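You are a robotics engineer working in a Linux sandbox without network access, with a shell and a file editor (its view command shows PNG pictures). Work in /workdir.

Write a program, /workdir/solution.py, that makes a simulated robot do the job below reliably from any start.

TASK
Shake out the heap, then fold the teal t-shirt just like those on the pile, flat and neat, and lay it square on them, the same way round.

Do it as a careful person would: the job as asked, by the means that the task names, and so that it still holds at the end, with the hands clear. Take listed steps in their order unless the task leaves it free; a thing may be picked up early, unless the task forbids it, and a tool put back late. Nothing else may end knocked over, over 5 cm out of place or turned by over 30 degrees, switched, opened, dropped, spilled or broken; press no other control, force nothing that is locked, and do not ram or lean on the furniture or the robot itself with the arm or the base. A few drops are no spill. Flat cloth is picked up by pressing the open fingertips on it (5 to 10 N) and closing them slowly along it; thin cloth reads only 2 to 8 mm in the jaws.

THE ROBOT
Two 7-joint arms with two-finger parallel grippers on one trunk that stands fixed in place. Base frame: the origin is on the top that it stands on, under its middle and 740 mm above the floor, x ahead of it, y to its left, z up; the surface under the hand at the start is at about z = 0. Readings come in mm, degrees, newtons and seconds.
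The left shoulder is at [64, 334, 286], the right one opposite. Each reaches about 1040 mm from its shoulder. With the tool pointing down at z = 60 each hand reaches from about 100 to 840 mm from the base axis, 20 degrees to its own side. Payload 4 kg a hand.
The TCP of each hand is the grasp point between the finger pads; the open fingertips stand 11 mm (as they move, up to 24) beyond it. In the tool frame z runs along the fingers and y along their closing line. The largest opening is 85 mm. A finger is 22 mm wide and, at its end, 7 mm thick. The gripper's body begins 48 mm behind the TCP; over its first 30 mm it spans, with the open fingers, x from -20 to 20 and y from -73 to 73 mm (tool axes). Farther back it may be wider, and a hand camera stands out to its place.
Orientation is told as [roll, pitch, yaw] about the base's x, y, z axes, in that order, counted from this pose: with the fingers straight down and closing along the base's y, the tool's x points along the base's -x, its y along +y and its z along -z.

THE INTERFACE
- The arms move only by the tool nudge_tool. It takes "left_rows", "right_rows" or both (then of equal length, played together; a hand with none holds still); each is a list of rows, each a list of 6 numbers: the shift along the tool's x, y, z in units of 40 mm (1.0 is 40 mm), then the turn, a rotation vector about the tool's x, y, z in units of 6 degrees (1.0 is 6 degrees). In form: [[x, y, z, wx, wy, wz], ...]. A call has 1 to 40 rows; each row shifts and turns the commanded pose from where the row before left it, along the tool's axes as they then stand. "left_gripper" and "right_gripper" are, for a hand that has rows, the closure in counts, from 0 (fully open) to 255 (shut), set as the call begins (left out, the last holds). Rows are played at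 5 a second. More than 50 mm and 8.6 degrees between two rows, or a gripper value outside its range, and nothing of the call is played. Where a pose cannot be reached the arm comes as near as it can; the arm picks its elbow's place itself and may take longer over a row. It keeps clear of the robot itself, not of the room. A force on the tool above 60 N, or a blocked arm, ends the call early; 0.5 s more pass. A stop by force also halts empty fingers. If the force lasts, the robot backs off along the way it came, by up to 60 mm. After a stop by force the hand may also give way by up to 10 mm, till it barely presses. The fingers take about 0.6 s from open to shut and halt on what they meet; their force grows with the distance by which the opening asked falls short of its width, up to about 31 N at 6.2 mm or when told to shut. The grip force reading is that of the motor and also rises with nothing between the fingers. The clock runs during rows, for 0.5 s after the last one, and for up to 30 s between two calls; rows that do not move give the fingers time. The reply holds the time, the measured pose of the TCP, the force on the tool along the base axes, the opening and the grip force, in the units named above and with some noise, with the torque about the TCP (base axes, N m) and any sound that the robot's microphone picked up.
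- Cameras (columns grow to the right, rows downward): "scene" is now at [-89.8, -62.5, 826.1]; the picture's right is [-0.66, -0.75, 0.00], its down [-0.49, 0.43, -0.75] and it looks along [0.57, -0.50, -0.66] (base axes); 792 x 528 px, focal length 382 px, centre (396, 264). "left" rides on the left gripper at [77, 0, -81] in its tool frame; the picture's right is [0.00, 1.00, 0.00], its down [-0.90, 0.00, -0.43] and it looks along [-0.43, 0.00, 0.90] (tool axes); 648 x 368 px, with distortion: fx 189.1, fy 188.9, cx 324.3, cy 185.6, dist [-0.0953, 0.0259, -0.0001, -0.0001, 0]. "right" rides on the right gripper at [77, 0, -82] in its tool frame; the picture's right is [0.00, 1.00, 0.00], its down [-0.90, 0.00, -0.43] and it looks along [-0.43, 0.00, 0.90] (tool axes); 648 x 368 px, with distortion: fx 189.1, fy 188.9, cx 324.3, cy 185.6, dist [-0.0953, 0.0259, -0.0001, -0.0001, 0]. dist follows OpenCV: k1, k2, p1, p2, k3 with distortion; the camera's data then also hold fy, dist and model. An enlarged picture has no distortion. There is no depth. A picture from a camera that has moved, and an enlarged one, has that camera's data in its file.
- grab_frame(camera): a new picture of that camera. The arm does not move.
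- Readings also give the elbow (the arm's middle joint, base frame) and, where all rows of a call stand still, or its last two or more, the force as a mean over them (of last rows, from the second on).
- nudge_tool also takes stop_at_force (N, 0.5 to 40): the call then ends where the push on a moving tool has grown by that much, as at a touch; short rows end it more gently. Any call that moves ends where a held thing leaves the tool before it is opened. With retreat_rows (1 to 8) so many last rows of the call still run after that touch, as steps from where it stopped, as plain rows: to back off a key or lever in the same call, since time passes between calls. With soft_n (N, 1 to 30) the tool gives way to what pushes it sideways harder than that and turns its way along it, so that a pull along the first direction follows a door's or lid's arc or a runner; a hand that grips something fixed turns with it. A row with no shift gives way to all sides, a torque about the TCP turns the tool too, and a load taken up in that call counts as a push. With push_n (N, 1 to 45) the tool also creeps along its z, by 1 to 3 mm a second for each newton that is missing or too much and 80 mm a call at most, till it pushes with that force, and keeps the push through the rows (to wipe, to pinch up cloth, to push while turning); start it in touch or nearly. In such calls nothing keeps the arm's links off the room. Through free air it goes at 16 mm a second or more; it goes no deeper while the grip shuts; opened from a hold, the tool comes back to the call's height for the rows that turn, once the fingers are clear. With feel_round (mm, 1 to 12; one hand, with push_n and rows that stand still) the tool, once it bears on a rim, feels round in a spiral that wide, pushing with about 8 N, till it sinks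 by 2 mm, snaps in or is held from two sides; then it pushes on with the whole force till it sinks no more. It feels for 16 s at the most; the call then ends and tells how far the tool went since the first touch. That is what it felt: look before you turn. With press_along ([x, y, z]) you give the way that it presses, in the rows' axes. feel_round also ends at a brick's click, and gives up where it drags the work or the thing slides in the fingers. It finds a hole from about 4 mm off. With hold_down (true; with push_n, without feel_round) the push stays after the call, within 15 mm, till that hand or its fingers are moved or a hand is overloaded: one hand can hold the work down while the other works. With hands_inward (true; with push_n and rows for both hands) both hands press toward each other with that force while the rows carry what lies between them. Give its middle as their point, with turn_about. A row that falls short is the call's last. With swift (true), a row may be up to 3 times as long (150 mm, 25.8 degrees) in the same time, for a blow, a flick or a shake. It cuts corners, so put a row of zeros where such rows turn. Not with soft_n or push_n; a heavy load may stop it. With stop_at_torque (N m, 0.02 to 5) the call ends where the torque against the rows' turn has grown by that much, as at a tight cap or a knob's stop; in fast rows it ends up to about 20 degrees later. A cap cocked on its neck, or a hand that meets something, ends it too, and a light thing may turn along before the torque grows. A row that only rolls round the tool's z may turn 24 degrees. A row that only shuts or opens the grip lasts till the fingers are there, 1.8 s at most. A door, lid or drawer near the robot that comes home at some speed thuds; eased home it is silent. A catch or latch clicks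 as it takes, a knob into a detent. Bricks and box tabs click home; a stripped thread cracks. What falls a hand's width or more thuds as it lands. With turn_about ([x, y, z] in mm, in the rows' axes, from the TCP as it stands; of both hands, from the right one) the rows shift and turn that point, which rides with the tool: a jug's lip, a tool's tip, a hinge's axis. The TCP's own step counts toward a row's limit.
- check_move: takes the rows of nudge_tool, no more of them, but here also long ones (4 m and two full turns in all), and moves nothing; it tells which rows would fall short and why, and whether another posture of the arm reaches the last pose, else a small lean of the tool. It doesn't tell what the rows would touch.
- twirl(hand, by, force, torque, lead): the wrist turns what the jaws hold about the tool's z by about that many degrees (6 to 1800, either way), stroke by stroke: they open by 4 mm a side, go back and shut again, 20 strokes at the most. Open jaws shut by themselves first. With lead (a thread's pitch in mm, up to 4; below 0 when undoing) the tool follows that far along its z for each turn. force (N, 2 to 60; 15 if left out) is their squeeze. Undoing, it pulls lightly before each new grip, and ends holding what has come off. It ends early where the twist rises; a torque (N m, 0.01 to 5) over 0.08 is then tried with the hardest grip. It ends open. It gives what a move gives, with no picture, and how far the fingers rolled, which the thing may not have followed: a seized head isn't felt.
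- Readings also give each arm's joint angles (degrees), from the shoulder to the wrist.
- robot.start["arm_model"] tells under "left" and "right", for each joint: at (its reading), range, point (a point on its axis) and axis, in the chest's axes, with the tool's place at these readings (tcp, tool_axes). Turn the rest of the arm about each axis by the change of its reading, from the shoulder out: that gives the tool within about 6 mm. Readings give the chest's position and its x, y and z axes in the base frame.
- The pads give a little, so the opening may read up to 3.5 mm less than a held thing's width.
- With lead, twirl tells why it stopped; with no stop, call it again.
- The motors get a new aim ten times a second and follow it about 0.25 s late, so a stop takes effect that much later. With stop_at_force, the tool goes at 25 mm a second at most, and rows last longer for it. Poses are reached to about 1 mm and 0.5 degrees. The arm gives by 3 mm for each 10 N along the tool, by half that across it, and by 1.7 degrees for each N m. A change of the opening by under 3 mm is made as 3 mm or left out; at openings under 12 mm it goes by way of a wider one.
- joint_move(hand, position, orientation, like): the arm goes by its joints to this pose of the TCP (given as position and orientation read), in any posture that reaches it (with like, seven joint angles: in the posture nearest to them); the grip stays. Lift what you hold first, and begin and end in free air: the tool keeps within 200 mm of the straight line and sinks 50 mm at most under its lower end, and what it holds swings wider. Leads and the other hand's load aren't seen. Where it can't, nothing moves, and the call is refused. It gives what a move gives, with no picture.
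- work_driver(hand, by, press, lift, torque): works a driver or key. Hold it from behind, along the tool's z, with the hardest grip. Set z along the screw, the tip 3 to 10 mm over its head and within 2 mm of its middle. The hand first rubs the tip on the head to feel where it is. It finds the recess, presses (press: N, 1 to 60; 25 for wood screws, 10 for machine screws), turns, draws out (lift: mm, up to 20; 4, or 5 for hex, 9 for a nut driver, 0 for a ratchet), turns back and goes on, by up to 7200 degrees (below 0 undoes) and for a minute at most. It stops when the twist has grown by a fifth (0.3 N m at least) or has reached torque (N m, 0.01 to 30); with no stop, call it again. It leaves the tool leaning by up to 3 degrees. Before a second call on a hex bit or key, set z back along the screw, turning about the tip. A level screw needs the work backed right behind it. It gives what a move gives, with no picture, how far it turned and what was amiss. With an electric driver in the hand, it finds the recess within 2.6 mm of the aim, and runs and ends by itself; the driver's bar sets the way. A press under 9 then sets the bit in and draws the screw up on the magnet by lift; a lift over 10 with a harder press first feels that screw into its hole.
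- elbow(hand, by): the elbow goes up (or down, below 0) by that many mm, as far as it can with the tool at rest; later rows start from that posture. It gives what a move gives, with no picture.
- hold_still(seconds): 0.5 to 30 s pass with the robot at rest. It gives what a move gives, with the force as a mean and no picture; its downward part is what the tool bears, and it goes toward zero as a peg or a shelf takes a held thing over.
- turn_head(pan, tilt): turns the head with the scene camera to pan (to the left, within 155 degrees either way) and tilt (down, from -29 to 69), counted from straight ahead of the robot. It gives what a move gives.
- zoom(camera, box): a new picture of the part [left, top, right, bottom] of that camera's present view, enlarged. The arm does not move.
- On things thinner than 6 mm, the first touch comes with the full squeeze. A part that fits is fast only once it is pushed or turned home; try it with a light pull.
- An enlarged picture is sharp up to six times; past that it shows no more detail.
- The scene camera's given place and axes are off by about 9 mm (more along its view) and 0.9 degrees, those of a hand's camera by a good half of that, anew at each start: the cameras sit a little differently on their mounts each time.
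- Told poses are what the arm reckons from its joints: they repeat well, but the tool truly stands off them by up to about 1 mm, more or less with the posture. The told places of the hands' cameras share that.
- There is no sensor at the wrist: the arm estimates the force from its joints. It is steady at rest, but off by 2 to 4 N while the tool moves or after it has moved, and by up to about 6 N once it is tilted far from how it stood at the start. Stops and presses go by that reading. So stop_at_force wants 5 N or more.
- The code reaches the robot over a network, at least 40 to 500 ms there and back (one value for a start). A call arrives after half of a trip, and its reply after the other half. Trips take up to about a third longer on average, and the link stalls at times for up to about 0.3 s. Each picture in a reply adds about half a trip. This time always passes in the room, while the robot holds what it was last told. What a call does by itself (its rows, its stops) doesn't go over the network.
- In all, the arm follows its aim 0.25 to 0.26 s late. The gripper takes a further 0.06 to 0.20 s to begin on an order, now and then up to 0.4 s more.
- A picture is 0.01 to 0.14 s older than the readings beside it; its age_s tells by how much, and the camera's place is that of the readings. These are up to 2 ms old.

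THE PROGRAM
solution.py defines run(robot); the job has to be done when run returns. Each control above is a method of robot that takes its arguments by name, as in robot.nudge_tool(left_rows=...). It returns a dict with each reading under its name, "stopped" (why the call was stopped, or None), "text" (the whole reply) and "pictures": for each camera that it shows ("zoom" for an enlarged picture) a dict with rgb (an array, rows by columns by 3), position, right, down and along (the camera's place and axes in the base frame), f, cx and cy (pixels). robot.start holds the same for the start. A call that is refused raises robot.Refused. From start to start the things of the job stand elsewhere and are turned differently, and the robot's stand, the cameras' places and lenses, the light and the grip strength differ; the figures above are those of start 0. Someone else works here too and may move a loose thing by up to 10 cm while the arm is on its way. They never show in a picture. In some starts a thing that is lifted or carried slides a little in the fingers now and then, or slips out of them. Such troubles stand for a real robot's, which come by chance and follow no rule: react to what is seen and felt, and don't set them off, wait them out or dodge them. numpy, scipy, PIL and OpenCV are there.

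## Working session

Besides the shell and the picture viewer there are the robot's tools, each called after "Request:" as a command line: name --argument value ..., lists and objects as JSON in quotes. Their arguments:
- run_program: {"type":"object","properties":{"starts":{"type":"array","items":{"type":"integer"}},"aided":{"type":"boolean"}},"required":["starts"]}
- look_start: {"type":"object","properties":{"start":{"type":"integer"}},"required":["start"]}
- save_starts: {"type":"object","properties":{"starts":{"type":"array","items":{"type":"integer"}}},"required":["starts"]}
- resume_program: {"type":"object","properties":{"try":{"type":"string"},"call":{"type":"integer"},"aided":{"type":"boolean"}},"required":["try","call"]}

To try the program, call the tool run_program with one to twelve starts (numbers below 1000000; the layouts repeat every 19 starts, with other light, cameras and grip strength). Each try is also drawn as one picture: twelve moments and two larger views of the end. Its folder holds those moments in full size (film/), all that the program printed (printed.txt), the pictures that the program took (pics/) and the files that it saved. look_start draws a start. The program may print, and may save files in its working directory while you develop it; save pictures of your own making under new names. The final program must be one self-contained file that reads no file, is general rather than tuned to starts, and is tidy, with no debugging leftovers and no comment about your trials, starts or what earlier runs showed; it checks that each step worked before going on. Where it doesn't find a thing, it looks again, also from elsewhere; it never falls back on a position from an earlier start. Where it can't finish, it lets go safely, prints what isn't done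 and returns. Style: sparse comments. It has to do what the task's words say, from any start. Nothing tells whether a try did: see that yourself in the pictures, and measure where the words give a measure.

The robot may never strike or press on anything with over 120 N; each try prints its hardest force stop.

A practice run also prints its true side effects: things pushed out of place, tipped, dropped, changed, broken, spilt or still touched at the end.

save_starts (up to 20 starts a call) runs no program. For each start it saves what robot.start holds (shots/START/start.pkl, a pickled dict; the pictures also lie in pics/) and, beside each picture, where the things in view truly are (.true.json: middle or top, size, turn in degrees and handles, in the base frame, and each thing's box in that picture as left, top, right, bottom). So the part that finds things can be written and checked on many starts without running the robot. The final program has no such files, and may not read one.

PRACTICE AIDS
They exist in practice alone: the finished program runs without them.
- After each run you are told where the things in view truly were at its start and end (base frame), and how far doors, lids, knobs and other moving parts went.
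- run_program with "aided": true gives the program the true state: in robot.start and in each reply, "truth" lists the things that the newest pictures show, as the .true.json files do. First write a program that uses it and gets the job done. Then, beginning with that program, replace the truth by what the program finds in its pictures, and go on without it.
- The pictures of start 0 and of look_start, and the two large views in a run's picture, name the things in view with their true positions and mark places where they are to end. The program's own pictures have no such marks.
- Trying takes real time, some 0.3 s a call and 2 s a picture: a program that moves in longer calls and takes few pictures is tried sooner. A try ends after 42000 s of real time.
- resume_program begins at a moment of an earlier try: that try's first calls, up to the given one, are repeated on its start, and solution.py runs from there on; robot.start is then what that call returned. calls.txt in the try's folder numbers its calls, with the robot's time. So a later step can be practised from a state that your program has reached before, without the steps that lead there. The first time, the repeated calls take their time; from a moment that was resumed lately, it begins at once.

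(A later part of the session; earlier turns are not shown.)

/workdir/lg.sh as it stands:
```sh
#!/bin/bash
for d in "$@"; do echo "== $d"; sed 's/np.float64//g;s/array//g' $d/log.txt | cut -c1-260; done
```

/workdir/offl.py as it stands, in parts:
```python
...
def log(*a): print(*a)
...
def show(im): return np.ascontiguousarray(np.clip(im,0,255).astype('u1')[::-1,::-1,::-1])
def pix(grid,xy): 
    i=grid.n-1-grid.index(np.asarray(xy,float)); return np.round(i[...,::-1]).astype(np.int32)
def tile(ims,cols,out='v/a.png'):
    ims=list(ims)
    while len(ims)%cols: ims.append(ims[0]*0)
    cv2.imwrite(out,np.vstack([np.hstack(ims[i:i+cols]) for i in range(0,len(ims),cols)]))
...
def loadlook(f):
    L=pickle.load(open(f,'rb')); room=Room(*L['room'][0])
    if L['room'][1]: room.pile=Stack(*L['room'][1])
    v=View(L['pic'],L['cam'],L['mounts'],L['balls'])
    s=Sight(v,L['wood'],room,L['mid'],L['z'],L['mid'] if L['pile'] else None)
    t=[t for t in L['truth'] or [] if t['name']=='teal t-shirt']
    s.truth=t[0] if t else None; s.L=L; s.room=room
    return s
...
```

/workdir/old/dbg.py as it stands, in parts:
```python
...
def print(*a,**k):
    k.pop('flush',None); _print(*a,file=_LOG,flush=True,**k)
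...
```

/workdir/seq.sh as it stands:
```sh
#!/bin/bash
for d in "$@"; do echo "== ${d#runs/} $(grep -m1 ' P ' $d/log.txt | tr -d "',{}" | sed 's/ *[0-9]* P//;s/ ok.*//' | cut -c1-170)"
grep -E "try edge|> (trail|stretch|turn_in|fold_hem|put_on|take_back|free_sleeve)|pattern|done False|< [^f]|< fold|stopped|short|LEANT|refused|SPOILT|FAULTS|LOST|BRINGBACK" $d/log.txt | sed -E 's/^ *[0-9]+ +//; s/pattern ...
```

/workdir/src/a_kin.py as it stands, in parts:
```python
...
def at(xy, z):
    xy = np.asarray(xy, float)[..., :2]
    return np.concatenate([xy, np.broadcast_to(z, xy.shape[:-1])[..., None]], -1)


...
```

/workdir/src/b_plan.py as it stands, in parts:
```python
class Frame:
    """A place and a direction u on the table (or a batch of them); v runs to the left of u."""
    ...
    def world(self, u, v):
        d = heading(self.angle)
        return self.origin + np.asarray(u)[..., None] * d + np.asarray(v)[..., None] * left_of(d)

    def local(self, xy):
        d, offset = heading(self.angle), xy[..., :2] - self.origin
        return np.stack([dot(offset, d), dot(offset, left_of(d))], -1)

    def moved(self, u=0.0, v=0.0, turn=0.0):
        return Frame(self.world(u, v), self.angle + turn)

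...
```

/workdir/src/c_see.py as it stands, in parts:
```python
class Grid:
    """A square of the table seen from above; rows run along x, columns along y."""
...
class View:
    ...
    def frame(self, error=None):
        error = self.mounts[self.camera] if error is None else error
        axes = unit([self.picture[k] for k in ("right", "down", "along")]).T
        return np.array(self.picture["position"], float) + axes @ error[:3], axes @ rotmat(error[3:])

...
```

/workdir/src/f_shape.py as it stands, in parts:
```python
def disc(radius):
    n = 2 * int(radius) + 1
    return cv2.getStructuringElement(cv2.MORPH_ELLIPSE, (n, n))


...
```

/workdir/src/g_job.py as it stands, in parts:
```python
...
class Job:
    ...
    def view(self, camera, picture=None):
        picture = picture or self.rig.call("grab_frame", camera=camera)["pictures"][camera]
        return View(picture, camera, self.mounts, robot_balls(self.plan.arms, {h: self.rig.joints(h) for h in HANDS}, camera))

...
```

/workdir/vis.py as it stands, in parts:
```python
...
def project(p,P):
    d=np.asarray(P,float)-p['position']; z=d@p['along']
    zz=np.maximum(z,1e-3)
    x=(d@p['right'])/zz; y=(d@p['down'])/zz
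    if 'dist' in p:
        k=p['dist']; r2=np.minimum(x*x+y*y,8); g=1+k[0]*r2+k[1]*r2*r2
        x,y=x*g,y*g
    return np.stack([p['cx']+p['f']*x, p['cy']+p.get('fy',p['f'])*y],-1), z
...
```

```bash
cd /workdir && ls runs/044_start247 | head -8; ls runs/044_start247/film | head -20; for d in runs/044_*; do echo "== $d"; grep -E "final|FAULTS|SPOILT|LOST|packet " $d/log.txt | sed 's/np.float64//g' | sed -E 's/([0-9]+\.[0-9])[0-9]+/\1/g' | cut -c1-170; done
```

```text
calls.txt
film
film.png
log.txt
look01.pkl
look02.pkl
look03.pkl
look04.pkl
00_0s.png
01_13s.png
02_75s.png
03_116s.png
04_155s.png
05_201s.png
06_284s.png
07_362s.png
08_454s.png
09_582s.png
10_768s.png
11_937s.png
== runs/044_start247
 2993 packet 218.7 188.1 4.7 4.2
 3842 final L 241 W 191 u -124 118 v -88 103 bulges [ 2.4  2.  10.6] ink 0.9 [-25.   20.1] pile [-47.1  -1.2]
 3842 FAULTS ['it is larger than those on the pile', 'its collar is not in the middle']
 6231 packet 217.4 171.3 4.7 8.8
 6778 final L 230 W 185 u -113 116 v -94 91 bulges [5.2 1.9 2.5] ink 0.7 [-27.6  -2.6] pile [-46.9  -1.2]
 6778 FAULTS []
== runs/044_start248
 2906 packet 230.7 164.9 9.3 13.3
 2906 SPOILT the shirt did not fold up neatly
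 4641 packet 213.3 175.4 3.0 2.9
 5048 final L 232 W 181 u -115 117 v -95 87 bulges [3.6 5.8 3.8] ink 0.8 [-30.   -2.6] pile [-46.9   0.9]
 5048 FAULTS []
== runs/044_start250
 2231 packet 207.2 166.4 2.6 3.0
 2758 final L 224 W 183 u -110 115 v -97 85 bulges [2.4 9.2 3. ] ink 0.8 [-30.1  -5.4] pile [-47.3   0.4]
 2758 FAULTS []
== runs/044_start251
 2305 SPOILT a side did not fold straight
 5715 packet 220.7 170.8 3.3 3.8
 6317 final L 240 W 175 u -122 118 v -90 85 bulges [1.4 3.8 3.6] ink 0.9 [-28.9 -13.1] pile [-47.6   1. ]
 6317 FAULTS []
== runs/044_start252
 4243 packet 214.5 169.5 3.2 4.9
 4585 final L 239 W 176 u -123 117 v -87 90 bulges [3.2 2.3 5.5] ink 0.9 [-31.7  -3.3] pile [-47.4  -0.4]
 4585 FAULTS []
== runs/044_start254
 3940 packet 206.9 174.4 2.8 2.4
 4266 final L 225 W 175 u -117 108 v -88 87 bulges [5.  2.1 4.6] ink 0.8 [-29.8   8.9] pile [-47.2   0. ]
 4266 FAULTS ['its collar is rolled under']
 7232 packet 211.8 175.6 3.5 3.2
 7460 final L 226 W 184 u -118 108 v -87 97 bulges [2.3 1.8 1.9] ink 0.9 [-36.6 -11. ] pile [-48.8   0. ]
 7460 FAULTS ['its collar is rolled under']
 8665 packet 210.1 174.9 4.2 5.3
 8882 final L 225 W 174 u -117 108 v -85 89 bulges [1.3 1.4 1.9] ink 0.8 [-29.4  -0.5] pile [-48.1   0.3]
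 8882 FAULTS ['its collar is rolled under']
10191 packet 220.8 179.7 3.6 5.7
10469 final L 247 W 199 u -122 125 v -110 89 bulges [2.3 6.2 5.9] ink 0.8 [-27.5   1.7] pile [-47.9   0.4]
10470 FAULTS ['it is larger than those on the pile']
11643 SPOILT a side did not fold straight
12199 packet 216.7 176.3 2.9 2.6
12434 final L 236 W 176 u -119 117 v -90 86 bulges [1.3 5.7 2.9] ink 0.8 [-22.1   1.2] pile [-47.5   0.5]
12434 FAULTS []
== runs/044_start256
 3542 packet 217.6 180.1 3.7 7.6
 3986 final L 239 W 181 u -118 121 v -91 90 bulges [3.6 3.8 5.3] ink 0.9 [-15.7  -1.1] pile [-46.    0.1]
 3986 FAULTS []
== runs/044_start257
 4607 SPOILT a side did not fold straight
 7579 packet 208.9 178.0 3.5 3.8
 7841 final L 226 W 182 u -108 117 v -91 91 bulges [2.7 2.6 2.8] ink 0.8 [-27.9  -2.1] pile [-46.9   0.8]
 7841 FAULTS []
== runs/044_start261
 3627 packet 214.0 167.9 3.0 3.2
 4153 final L 231 W 191 u -110 120 v -105 86 bulges [ 3.2 13.6  5. ] ink 0.8 [-19.   -3.3] pile [-47.5   1. ]
 4153 FAULTS ['something sticks out']
 7291 SPOILT a side did not fold straight
 7978 packet 208.0 174.9 3.1 6.5
 8278 final L 231 W 184 u -112 120 v -85 100 bulges [4.4 2.2 8.5] ink 0.8 [-25.6   8.8] pile [-46.5   0.3]
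 8278 FAULTS []
== runs/044_start262
 3863 packet 213.1 170.4 3.2 2.3
 4181 final L 233 W 176 u -115 118 v -89 87 bulges [2.9 5.5 3. ] ink 0.7 [-30.3   5.2] pile [-47.7   0.1]
 4181 FAULTS []
== runs/044_start263
 1738 SPOILT a side did not fold straight
 4005 packet 215.3 170.0 3.1 2.5
 4322 final L 238 W 211 u -115 123 v -89 122 bulges [22.9  3.3  5.4] ink 0.8 [-22.9 -12. ] pile [-47.4   0.1]
 4322 FAULTS ['it is larger than those on the pile', 'it is not square on the pile', 'something sticks out']
 7502 packet 211.4 183.2 3.2 4.3
 7759 final L 231 W 199 u -110 121 v -103 97 bulges [2.7 8.8 2.8] ink 0.8 [-26.3  -0.7] pile [-47.5   0.2]
 7759 FAULTS ['it is larger than those on the pile']
 9165 packet 214.0 183.5 3.1 4.6
 9445 final L 235 W 188 u -116 119 v -91 97 bulges [2.7 5.9 5.5] ink 0.8 [-26.3  -5.6] pile [-46.4   0.8]
 9445 FAULTS []
== runs/044_start264
 3638 packet 207.8 172.8 3.4 3.3
 4072 final L 230 W 203 u -106 124 v -105 98 bulges [9.4 8.3 3.4] ink 0.9 [-21.5  -4.6] pile [-46.9  -0.4]
 4072 FAULTS ['it is larger than those on the pile', 'it lies askew']
 6817 packet 211.8 178.7 3.3 3.6
 7065 final L 230 W 189 u -112 118 v -91 98 bulges [2.  1.9 1.2] ink 0.6 [-35.2   3.5] pile [-46.3  -0.2]
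 7065 FAULTS []
```

```bash
cd /workdir && cat fm.py rd.py
```

```text
from offl import *
import sys
ims=[]
for d in sys.argv[1:]:
    fs=sorted(glob.glob(d+'/look*.pkl'),key=lambda f:int(f.split('look')[1][:-4]))
    for f in [f for f in fs if pickle.load(open(f,'rb'))['z']>50]:
        s=loadlook(f); p=s.room.pile; F=Frame(p.middle,p.angle); t=s.truth
        g=Grid((0,0),150,1.0); xy=F.world(g.xy[...,0],g.xy[...,1]); uv=s.view.project(at(xy,s.z)).astype('f4')
        im=show(cv2.remap(s.view.rgb,uv[...,0],uv[...,1],cv2.INTER_LINEAR)*min(2.2,95/np.median(s.rgb[s.mask].mean(-1))))
        cv2.polylines(im,[pix(g,np.array([[1,1],[1,-1],[-1,-1],[-1,1]])*(p.length/2,p.width/2))],True,(0,255,255),1)
        if t:
            for c in t['own_corners']+[t['neck']]: cv2.circle(im,tuple(pix(g,F.local(np.array(c))).tolist()),3,(0,0,255),-1)
            for c in t['corners']: cv2.circle(im,tuple(pix(g,F.local(np.array(c))).tolist()),3,(255,255,255),-1)
        cv2.putText(im,d.split('start')[1]+' '+f.split('look')[1][:-4],(3,14),0,0.5,(0,255,255),1); ims.append(im)
tile(ims,5)
# pictures of the folding rounds: spread shirt, strip, packet, result
from offl import *
import sys,re
ims=[]
def crop(d,n,a,r,txt):
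    s=loadlook('%s/look%02d.pkl'%(d,n)); F=Frame(s.middle,np.radians(a)) if s.z<50 else Frame(s.room.pile.middle,s.room.pile.angle)
    g=Grid((0,0),r,r/125.001); xy=F.world(g.xy[...,0],g.xy[...,1]); uv=s.view.project(at(xy,s.z)).astype('f4')
    im=show(cv2.remap(s.view.rgb,uv[...,0],uv[...,1],cv2.INTER_LINEAR)*min(2.2,95/np.median(s.rgb[s.mask].mean(-1))))[:250,:250].copy()
    if s.truth:
        for c in s.truth['own_corners']: cv2.circle(im,tuple(pix(g,F.local(np.array(c))).tolist()),2,(0,0,255),-1)
    cv2.putText(im,'%s/%d %s'%(d[-3:],n,txt),(3,14),0,0.45,(0,255,255),1); return im
for d in sys.argv[1:]:
    row=[]
    for l in open(d+'/log.txt'):
        m=re.match(r' *\d+ look (\d+)',l)
        if m: n=int(m[1])
        if ' pattern ' in l: a=float(l.split()[-1]); pn=n
        if '> fold_sides' in l: row=[(pn,280,'')]
        if ' strip ' in l: row.append((n,230,''))
        if ' packet ' in l: row=row[:2]+[(n,150,'')]
        if ' final ' in l: row.append((n,150,''))
        if ('SPOILT' in l or 'FAULTS' in l) and len(row)>2:
            r=[crop(d,k,a,*x) for k,*x in row]; ims+=r+[r[0]*0]*(4-len(r)); row=[]
tile(ims,8)
```

```bash
cd /workdir && cat > fl.py <<'EOF'
from offl import *
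import sys
ims=[]
for d in sys.argv[1:]:
    fs=sorted(glob.glob(d+'/look*.pkl'),key=lambda f:int(f.split('look')[1][:-4]))
    for f in fs[-1:]:
        s=loadlook(f); p=s.room.pile; F=Frame(p.middle,p.angle)
        g=Grid((0,0),145,0.75); xy=F.world(g.xy[...,0],g.xy[...,1]); uv=s.view.project(at(xy,s.z)).astype('f4')
        im=show(cv2.remap(s.view.rgb,uv[...,0],uv[...,1],cv2.INTER_LINEAR)*min(2.2,105/np.median(s.rgb[s.mask].mean(-1))))
        cv2.polylines(im,[pix(g,np.array([[1,1],[1,-1],[-1,-1],[-1,1]])*(p.length/2,p.width/2))],True,(0,255,255),1)
        cv2.putText(im,d.split('start')[1],(3,14),0,0.5,(0,255,255),1); ims.append(im)
tile(ims,4)
EOF
OMP_NUM_THREADS=1 python3 fl.py runs/044_*
```

```text
(no output)
```

View /workdir/v/a.png

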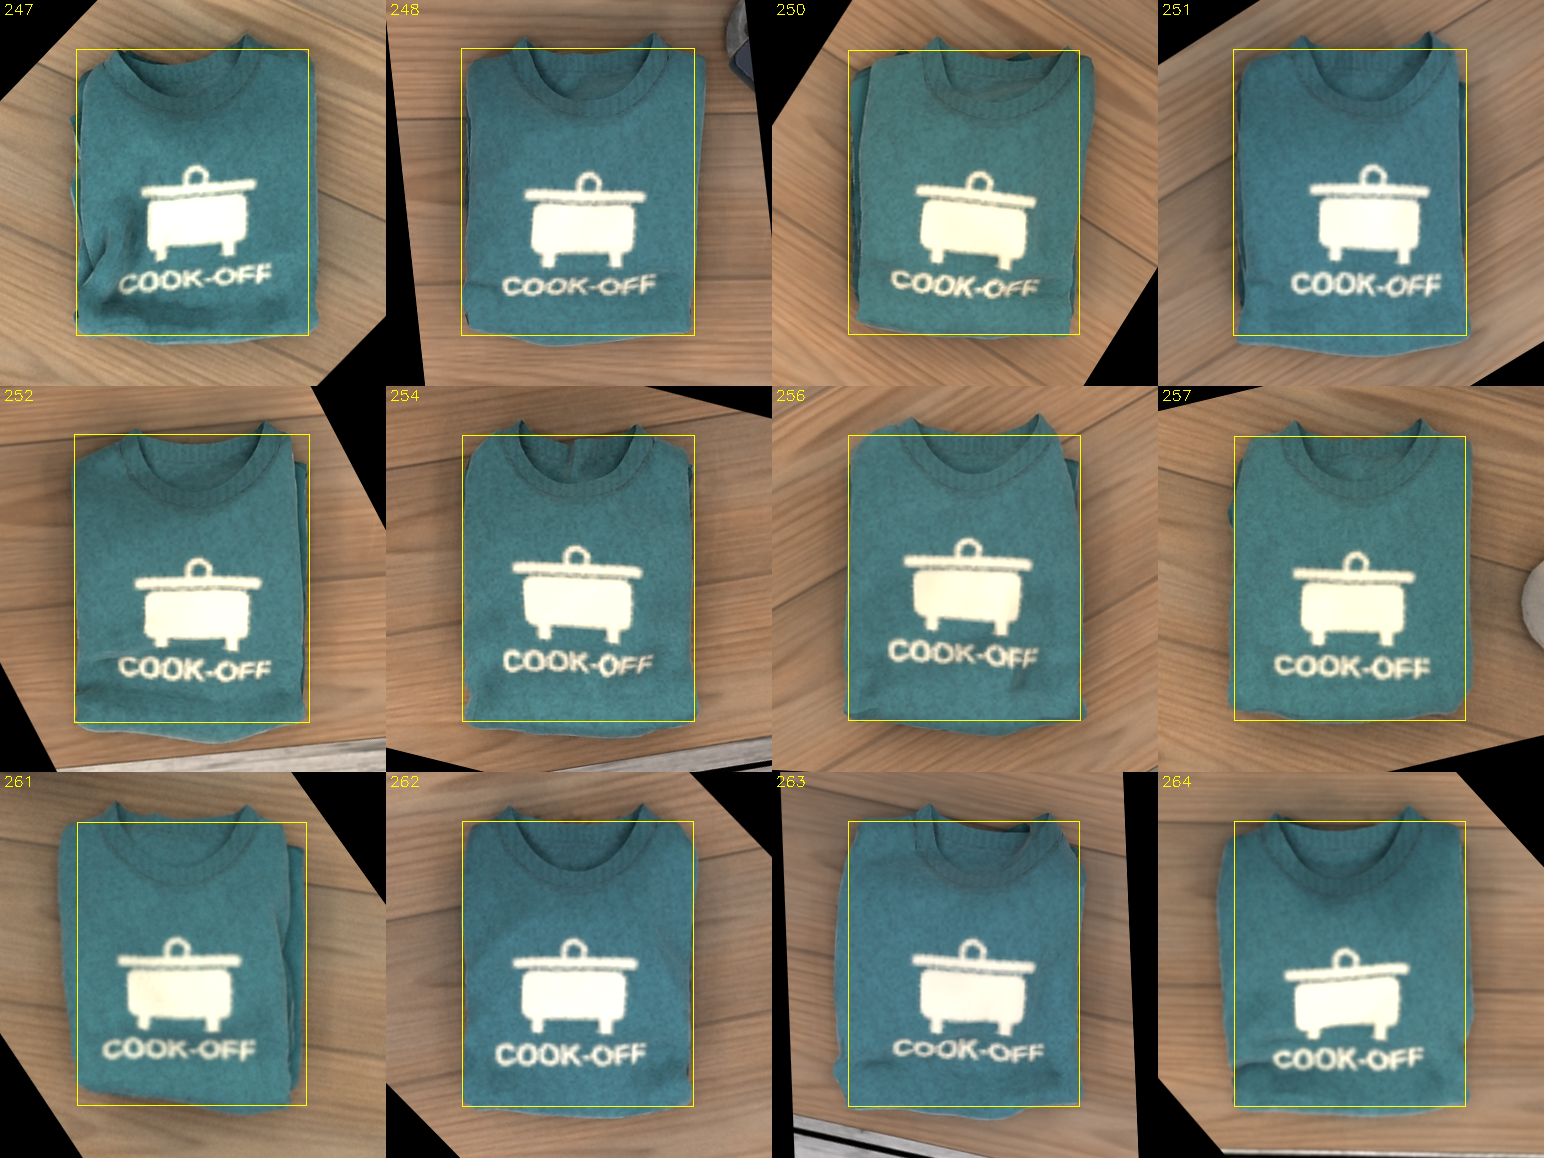

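View /workdir/runs/044_start250/film.png

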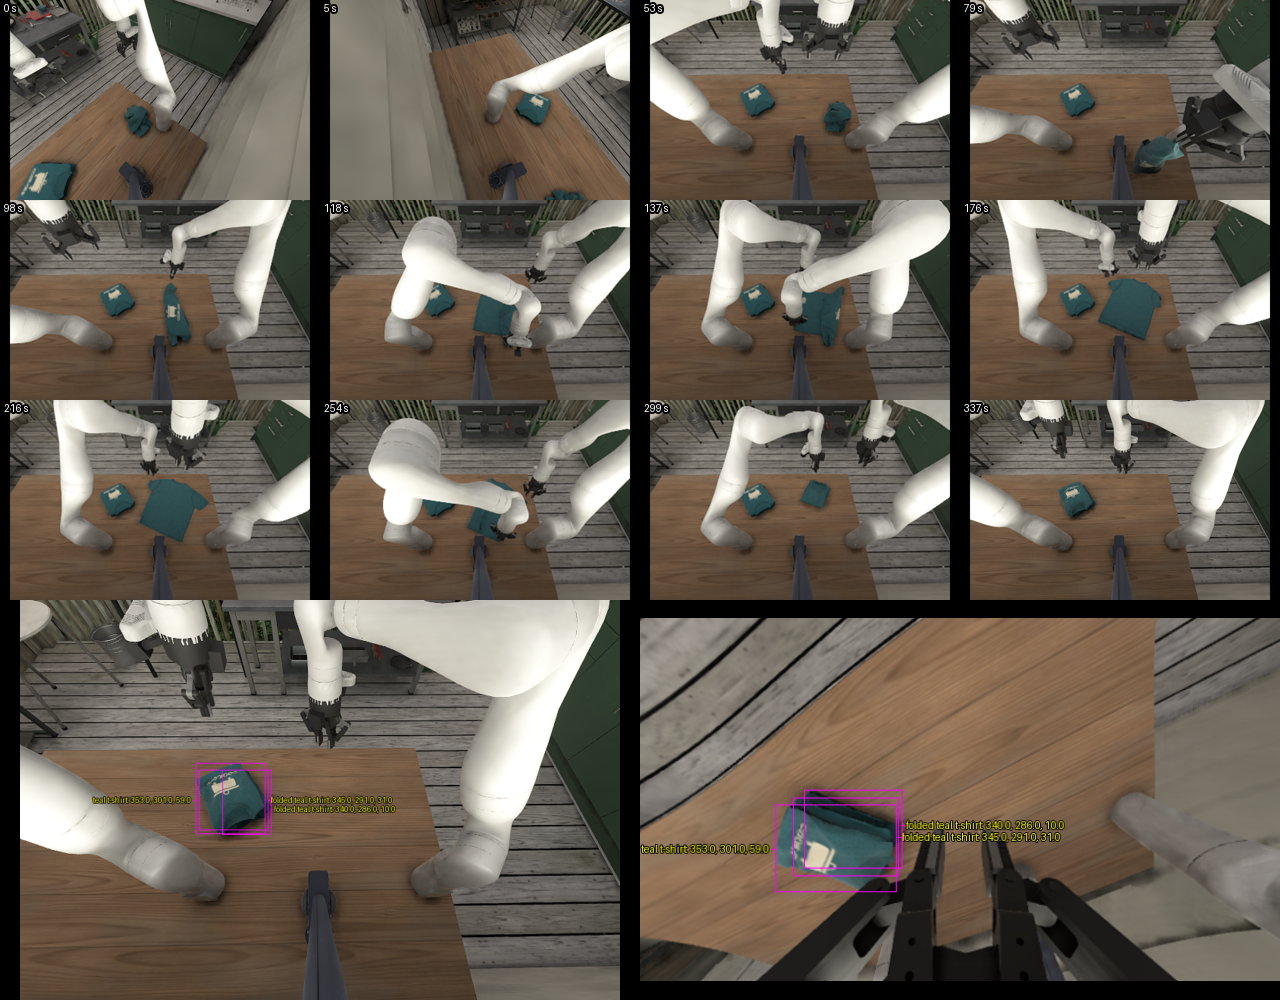

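```bash
cd /workdir && ls runs/044_start247 | grep -v -E "look|plan" ; cat > nk.py <<'EOF'
import numpy as np
R={247:((426,24),(392,-84,43),(420,11),159),248:((218,-29),(131,-106,43),(207,-36),134),250:((353,301),(245,260,43),(345,291),123),251:((404,-38),(301,39,43),(392,-25),59),252:((-171,256),(-191,135,43),(-177,236),175),254:((381,180),(282,106,53),(364,169),126),256:((378,-46),(277,24,48),(366,-37),60),257:((221,224),(160,126,46),(213,218),151),261:((-173,198),(-153,80,43),(-181,188),-172),262:((389,281),(271,303,43),(377,285),79),263:((-194,239),(-192,123,44),(-192,225),-167),264:((-182,238),(-178,121,43),(-186,222),-179)}
for k,(m,n,p,a) in R.items():
    a=np.radians(a+90); A=np.array([[np.cos(a),np.sin(a)],[-np.sin(a),np.cos(a)]])
    print(k,'middle',(A@np.subtract(m,p)).round(),'neck',(A@np.subtract(n[:2],p)).round(),n[2])
EOF
python3 nk.py; ./seq.sh runs/044_* | cut -c1-1200
```

```text
calls.txt
film
film.png
log.txt
pics
printed.txt
solution.py
state.pkl
247 middle [-14.   1.] neck [99.  8.] 43
248 middle [-13.   3.] neck [103.  -2.] 43
250 middle [-12.  -4.] neck [101. -28.] 43
251 middle [-17.   5.] neck [111.  -8.] 43
252 middle [-20.   4.] neck [102.  -5.] 43
254 middle [-20.   1.] neck [103.   3.] 53
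256 middle [-15.   2.] neck [108.  -8.] 48
257 middle [-9.  4.] neck [106.  -2.] 46
261 middle [-9.  9.] neck [111.  13.] 43
262 middle [-13.   2.] neck [107.   3.] 43
263 middle [-14.   1.] neck [ 99. -23.] 44
264 middle [-16.   4.] neck [101.   6.] 43
== 044_start247 
trail stretch [m0.56 u9.7 T] e-1T x e3T [m0.71 u1.1 F] e-1F x e1F [m0.88 u0.6 F] free_sleeve turn_in turn_in turn_in fold_hem put_on_pile FAULTS ['it is larger than those on the pile', 'its collar is not in the middle'] take_back trail trail stretch [m0.66 u9.0 F] e-1F [m0.80 u0.9 F] free_sleeve turn_in turn_in turn_in fold_hem put_on_pile FAULTS [] 
== 044_start248 
trail stretch [m0.59 u10.6 F] e2F [m0.93 u0.7 F] free_sleeve turn_in turn_in fold_hem SPOILT the shirt did not fold up neatly trail stretch [m0.60 u9.5 F] e-1F [m0.62 u2.4 F] e3F [m0.92 u1.0 F] free_sleeve turn_in turn_in fold_hem put_on_pile FAULTS [] 
== 044_start250 
trail stretch [m0.58 u11.8 F] e2F [m0.72 u1.0 F] e1F [m0.90 u0.5 F] free_sleeve turn_in turn_in fold_hem put_on_pile FAULTS [] 
== 044_start251 
trail stretch x trail stretch [m0.59 u9.1 F] e1F x e3F [m0.77 u0.7 F] free_sleeve turn_in turn_in turn_in SPOILT a side did not fold straight trail stretch trail stretch [m0.63 u9.3 F] e-1F [m0.71 u2.9 F] e3F [m0.82 u0.8 F] free_sleeve [m0.85 u0.7 F] free_sleeve turn_in turn_in fold_hem put_on_pile FAULTS [] 
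== 044_start252 
trail stretch trail stretch [m0.58 u9.2 F] e2F [m0.81 u0.9 F] free_sleeve [m0.89 u1.1 F] e-1F [m0.73 u1.7 F] e3F [m0.82 u0.7 F] free_sleeve turn_in turn_in fold_hem put_on_pile FAULTS [] 
== 044_start254 
trail stretch [m0.41 u9.0 T] e-1T [m0.81 u2.5 F] e3F [m0.81 u2.5 F] e2F [m0.80 u0.9 F] free_sleeve [m0.85 u0.9 F] free_sleeve [m0.81 u1.3 F] e-1F [m0.86 u0.6 F] turn_in turn_in fold_hem put_on_pile FAULTS ['its collar is rolled under'] take_back trail trail stretch [m0.63 u9.2 F] e-1F [m0.63 u4.5 F] e3F [m0.81 u2.1 F] e2F [m0.80 u0.9 F] free_sleeve [m0.88 u0.7 F] free_sleeve turn_in turn_in fold_hem put_on_pile FAULTS ['its collar is rolled under'] take_back trail BRINGBACK 5 FAIL trail stretch [m0.49 u6.7 F] e1F [m0.95 u0.6 F] free_sleeve turn_in turn_in fold_hem put_on_pile FAULTS ['its collar is rolled under'] take_back trail trail [m0.32 u10.1 T] stretch [m0.60 u7.8 T] e-1T [m0.70 u1.0 F] e3F [m0.75 u0.7 F] free_sleeve turn_in turn_in fold_hem put_on_pile FAULTS ['it is larger than those on the pile'] take_back trail trail stretch [m0.40 u13.0 T] e2T [m0.39 u3.4 T] e2T [m0.49 u1.8 F] e2F [m0.52 u1.3 F] e1F [m0.75 u0.9 F] free_sleeve turn_in SPOILT a side did not fold straight [m0.53 u4.3 F] e-1F [m0.79 u0.9 F] free_sleeve turn_in turn_in fold_hem put_on_pile FAULTS [] 
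== 044_start256 
trail stretch [m0.65 u9.3 T] e1T x e3T [m0.86 u1.4 F] e1F x e-1F [m0.81 u1.4 F] e1F [m0.98 u0.3 F] free_sleeve turn_in turn_in fold_hem put_on_pile FAULTS [] 
== 044_start257 
trail stretch trail stretch [m0.56 u10.1 F] e-1F [m0.60 u3.0 F] e3F [m0.87 u2.6 F] e2F [m0.81 u1.0 F] free_sleeve [m0.86 u1.1 F] e1F [m0.83 u1.4 F] e-1F [m0.97 u0.5 F] free_sleeve turn_in turn_in SPOILT a side did not fold straight trail stretch [m0.47 u9.8 F] e1F [m0.50 u3.2 F] e3F [m0.82 u0.8 F] free_sleeve [m0.83 u1.0 F] e-1F [m0.88 u1.2 F] e3F [m0.84 u0.5 F] free_sleeve turn_in turn_in fold_hem put_on_pile FAULTS [] 
== 044_start261 
trail stretch [m0.67 u9.5 F] e2F [m0.79 u1.0 F] e1F [m0.89 u1.1 F] e-1F [m0.73 u1.5 F] e3F [m0.90 u0.6 F] free_sleeve turn_in turn_in fold_hem put_on_pile FAULTS ['something sticks out'] take_back trail trail stretch [m0.62 u9.5 F] e3F [m0.89 u2.4 T] e2T [m0.69 u1.1 F] e1F [m0.75 u2.4 F] e3F [m0.85 u2.6 F] e2F [m0.82 u0.9 F] free_sleeve [m0.89 u0.9 F] free_sleeve [m0.95 u0.9 F] turn_in SPOILT a side did not fold straight [m0.59 u4.4 F] e-1F [m0.93 u0.7 F] free_sleeve turn_in turn_in fold_hem put_on_pile FAULTS [] 
== 044_start262 
trail stretch [m0.56 u9.4 T] e1T [m0.67 u2.5 F] e3F [m0.75 u3.2 F] e2F [m0.80 u1.0 F] free_sleeve [m0.85 u0.8 F] free_sleeve [m0.83 u1.1 F] e-1F [m0.94 u0.4 F] turn_in turn_in fold_hem put_on_pile FAULTS [] 
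== 044_start263 
trail stretch [m0.64 u9.3 F] e2F [m0.82 u0.7 F] free_sleeve x turn_in SPOILT a side did not fold straight [m0.55 u3.8 F] e-1F x e-1T [m0.66 u1.9 F] e3F [m0.92 u0.7 T] e1T x e-1T [m0.96 u0.4 F] free_sleeve turn_in turn_in fold_hem put_on_pile FAULTS ['it is larger than those on the pile', 'it is not square on the pile', 'something sticks out'] take_back trail trail stretch [m0.43 u12.1 T] e2T [m0.34 u6.5 T] stretch [m0.44 u9.4 T] e-1T [m0.60 u2.4 F] e3F [m0.63 u1.2 F] e-1F x e1F [m0.75 u1.8 F] e3F [m0.95 u0.8 F] free_sleeve turn_in turn_in fold_hem put_on_pile FAULTS ['it is larger than those on the pile'] take_back trail trail stretch [m0.63 u10.3 F] e1F [m0.76 u2.5 F] e3F [m0.87 u0.6 F] free_sleeve turn_in turn_in fold_hem put_on_pile FAULTS [] 
== 044_start264 
trail refused! stretch [m0.62 u10.2 F] e2F [m0.66 u1.3 T] e1T x e-1T [m0.88 u1.0 F] e-1F [m0.99 u0.4 F] free_sleeve turn_in FAIL turn_in turn_in fold_hem put_on_pile FAULTS ['it is larger than those on the pile', 'it lies askew'] take_back trail trail stretch [m0.53 u9.3 F] e-1F [m0.69 u1.6 F] e3F [m0.68 u1.0 F] e1F [m0.70 u2.7 F] e3F [m0.89 u0.6 F] free_sleeve turn_in turn_in fold_hem put_on_pile FAULTS [] 
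```

```bash
cd /workdir && OMP_NUM_THREADS=1 python3 rd.py runs/044_start247 runs/044_start250 runs/044_start254 runs/044_start263 runs/044_start264 runs/044_start261
```

```text
(no output)
```

View /workdir/v/a.png

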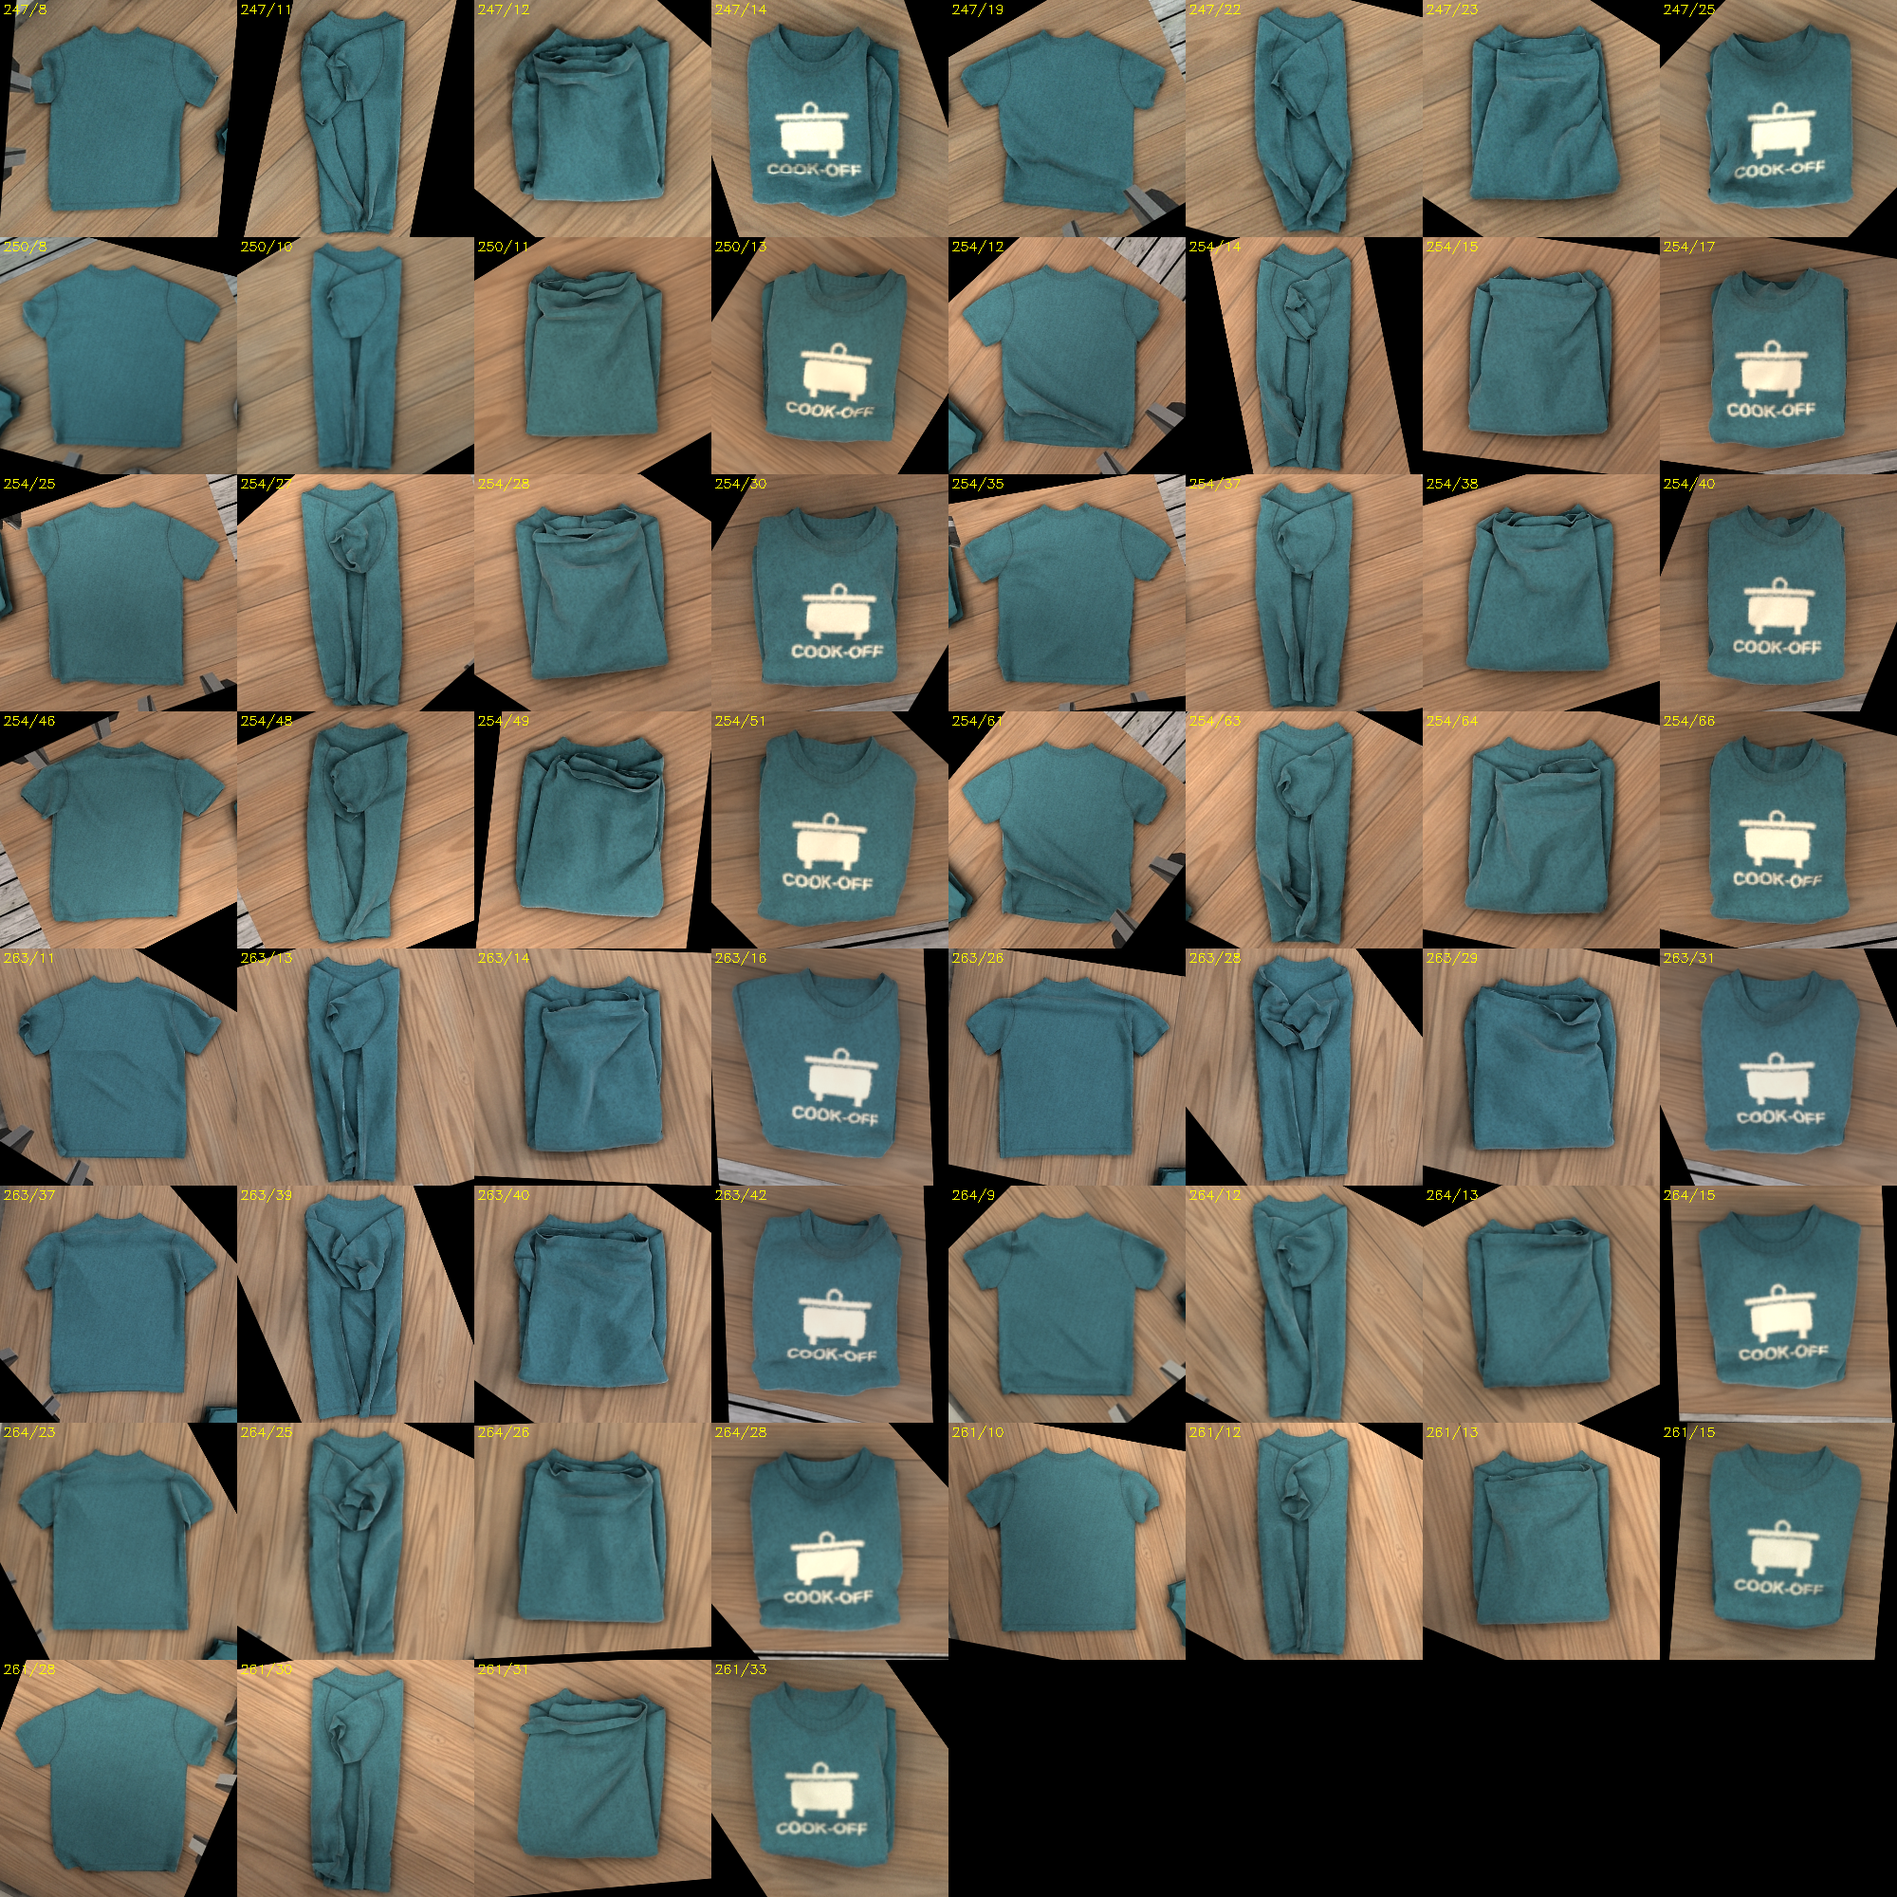

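```bash
cd /workdir && cat > cr.py <<'EOF'
from offl import *
import sys,re
def creased(self,frame,low,high,half):
    u,v=np.moveaxis(frame.local(self.grid.xy),-1,0)
    plain=(self.depth>8)&(cv2.dilate(self.ink.astype(np.uint8),disc(4))==0)
    light=np.log(self.rgb.mean(-1)+1)
    fine,broad=[cv2.GaussianBlur(light*plain,(0,0),s)/(cv2.GaussianBlur(plain.astype(light.dtype),(0,0),s)+1e-6) for s in (1.2,7)]
    d=(broad-fine)[plain&(u>low)&(u<high)&(abs(v)<half)]
    return np.sort(d)[-120]
out=[]
for d in sorted(glob.glob('runs/04[014]_*')):
    for l in open(d+'/log.txt'):
        m=re.match(r' *\d+ look (\d+)',l)
        if m: n=int(m[1])
        if ' pattern ' in l: pn=n; w=l.replace('[',' ').replace(']',' ').split(); F=Frame((float(w[-3]),float(w[-2])),np.radians(float(w[-1]))).moved(-210)
        if '> fold_sides' in l and sys.argv[1]=='s':
            s=loadlook('%s/look%02d.pkl'%(d,pn)); c=creased(s,F,15,350,135); G=F.moved(210); r=270
        elif ' final ' in l and sys.argv[1]=='f':
            s=loadlook('%s/look%02d.pkl'%(d,n)); G=Frame(s.room.pile.middle,s.room.pile.angle); c=creased(s,G,-95,35,72); r=140
        else: continue
        g=Grid((0,0),r,r/95.001); xy=G.world(g.xy[...,0],g.xy[...,1]); uv=s.view.project(at(xy,s.z)).astype('f4')
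        im=show(cv2.remap(s.view.rgb,uv[...,0],uv[...,1],cv2.INTER_LINEAR)*min(2.5,110/np.median(s.rgb[s.mask].mean(-1))))[:190,:190].copy()
        cv2.putText(im,'%s/%d %.3f'%(d[-3:],n,c),(3,14),0,0.45,(0,255,255),1); out.append((c,im))
out.sort(key=lambda o:-o[0]); print(len(out)); tile([o[1] for o in out][:54],9,'v/%s.png'%sys.argv[1])
EOF
OMP_NUM_THREADS=1 python3 cr.py s & OMP_NUM_THREADS=1 python3 /workdir/cr.py f; wait
```

```text
56
83
```

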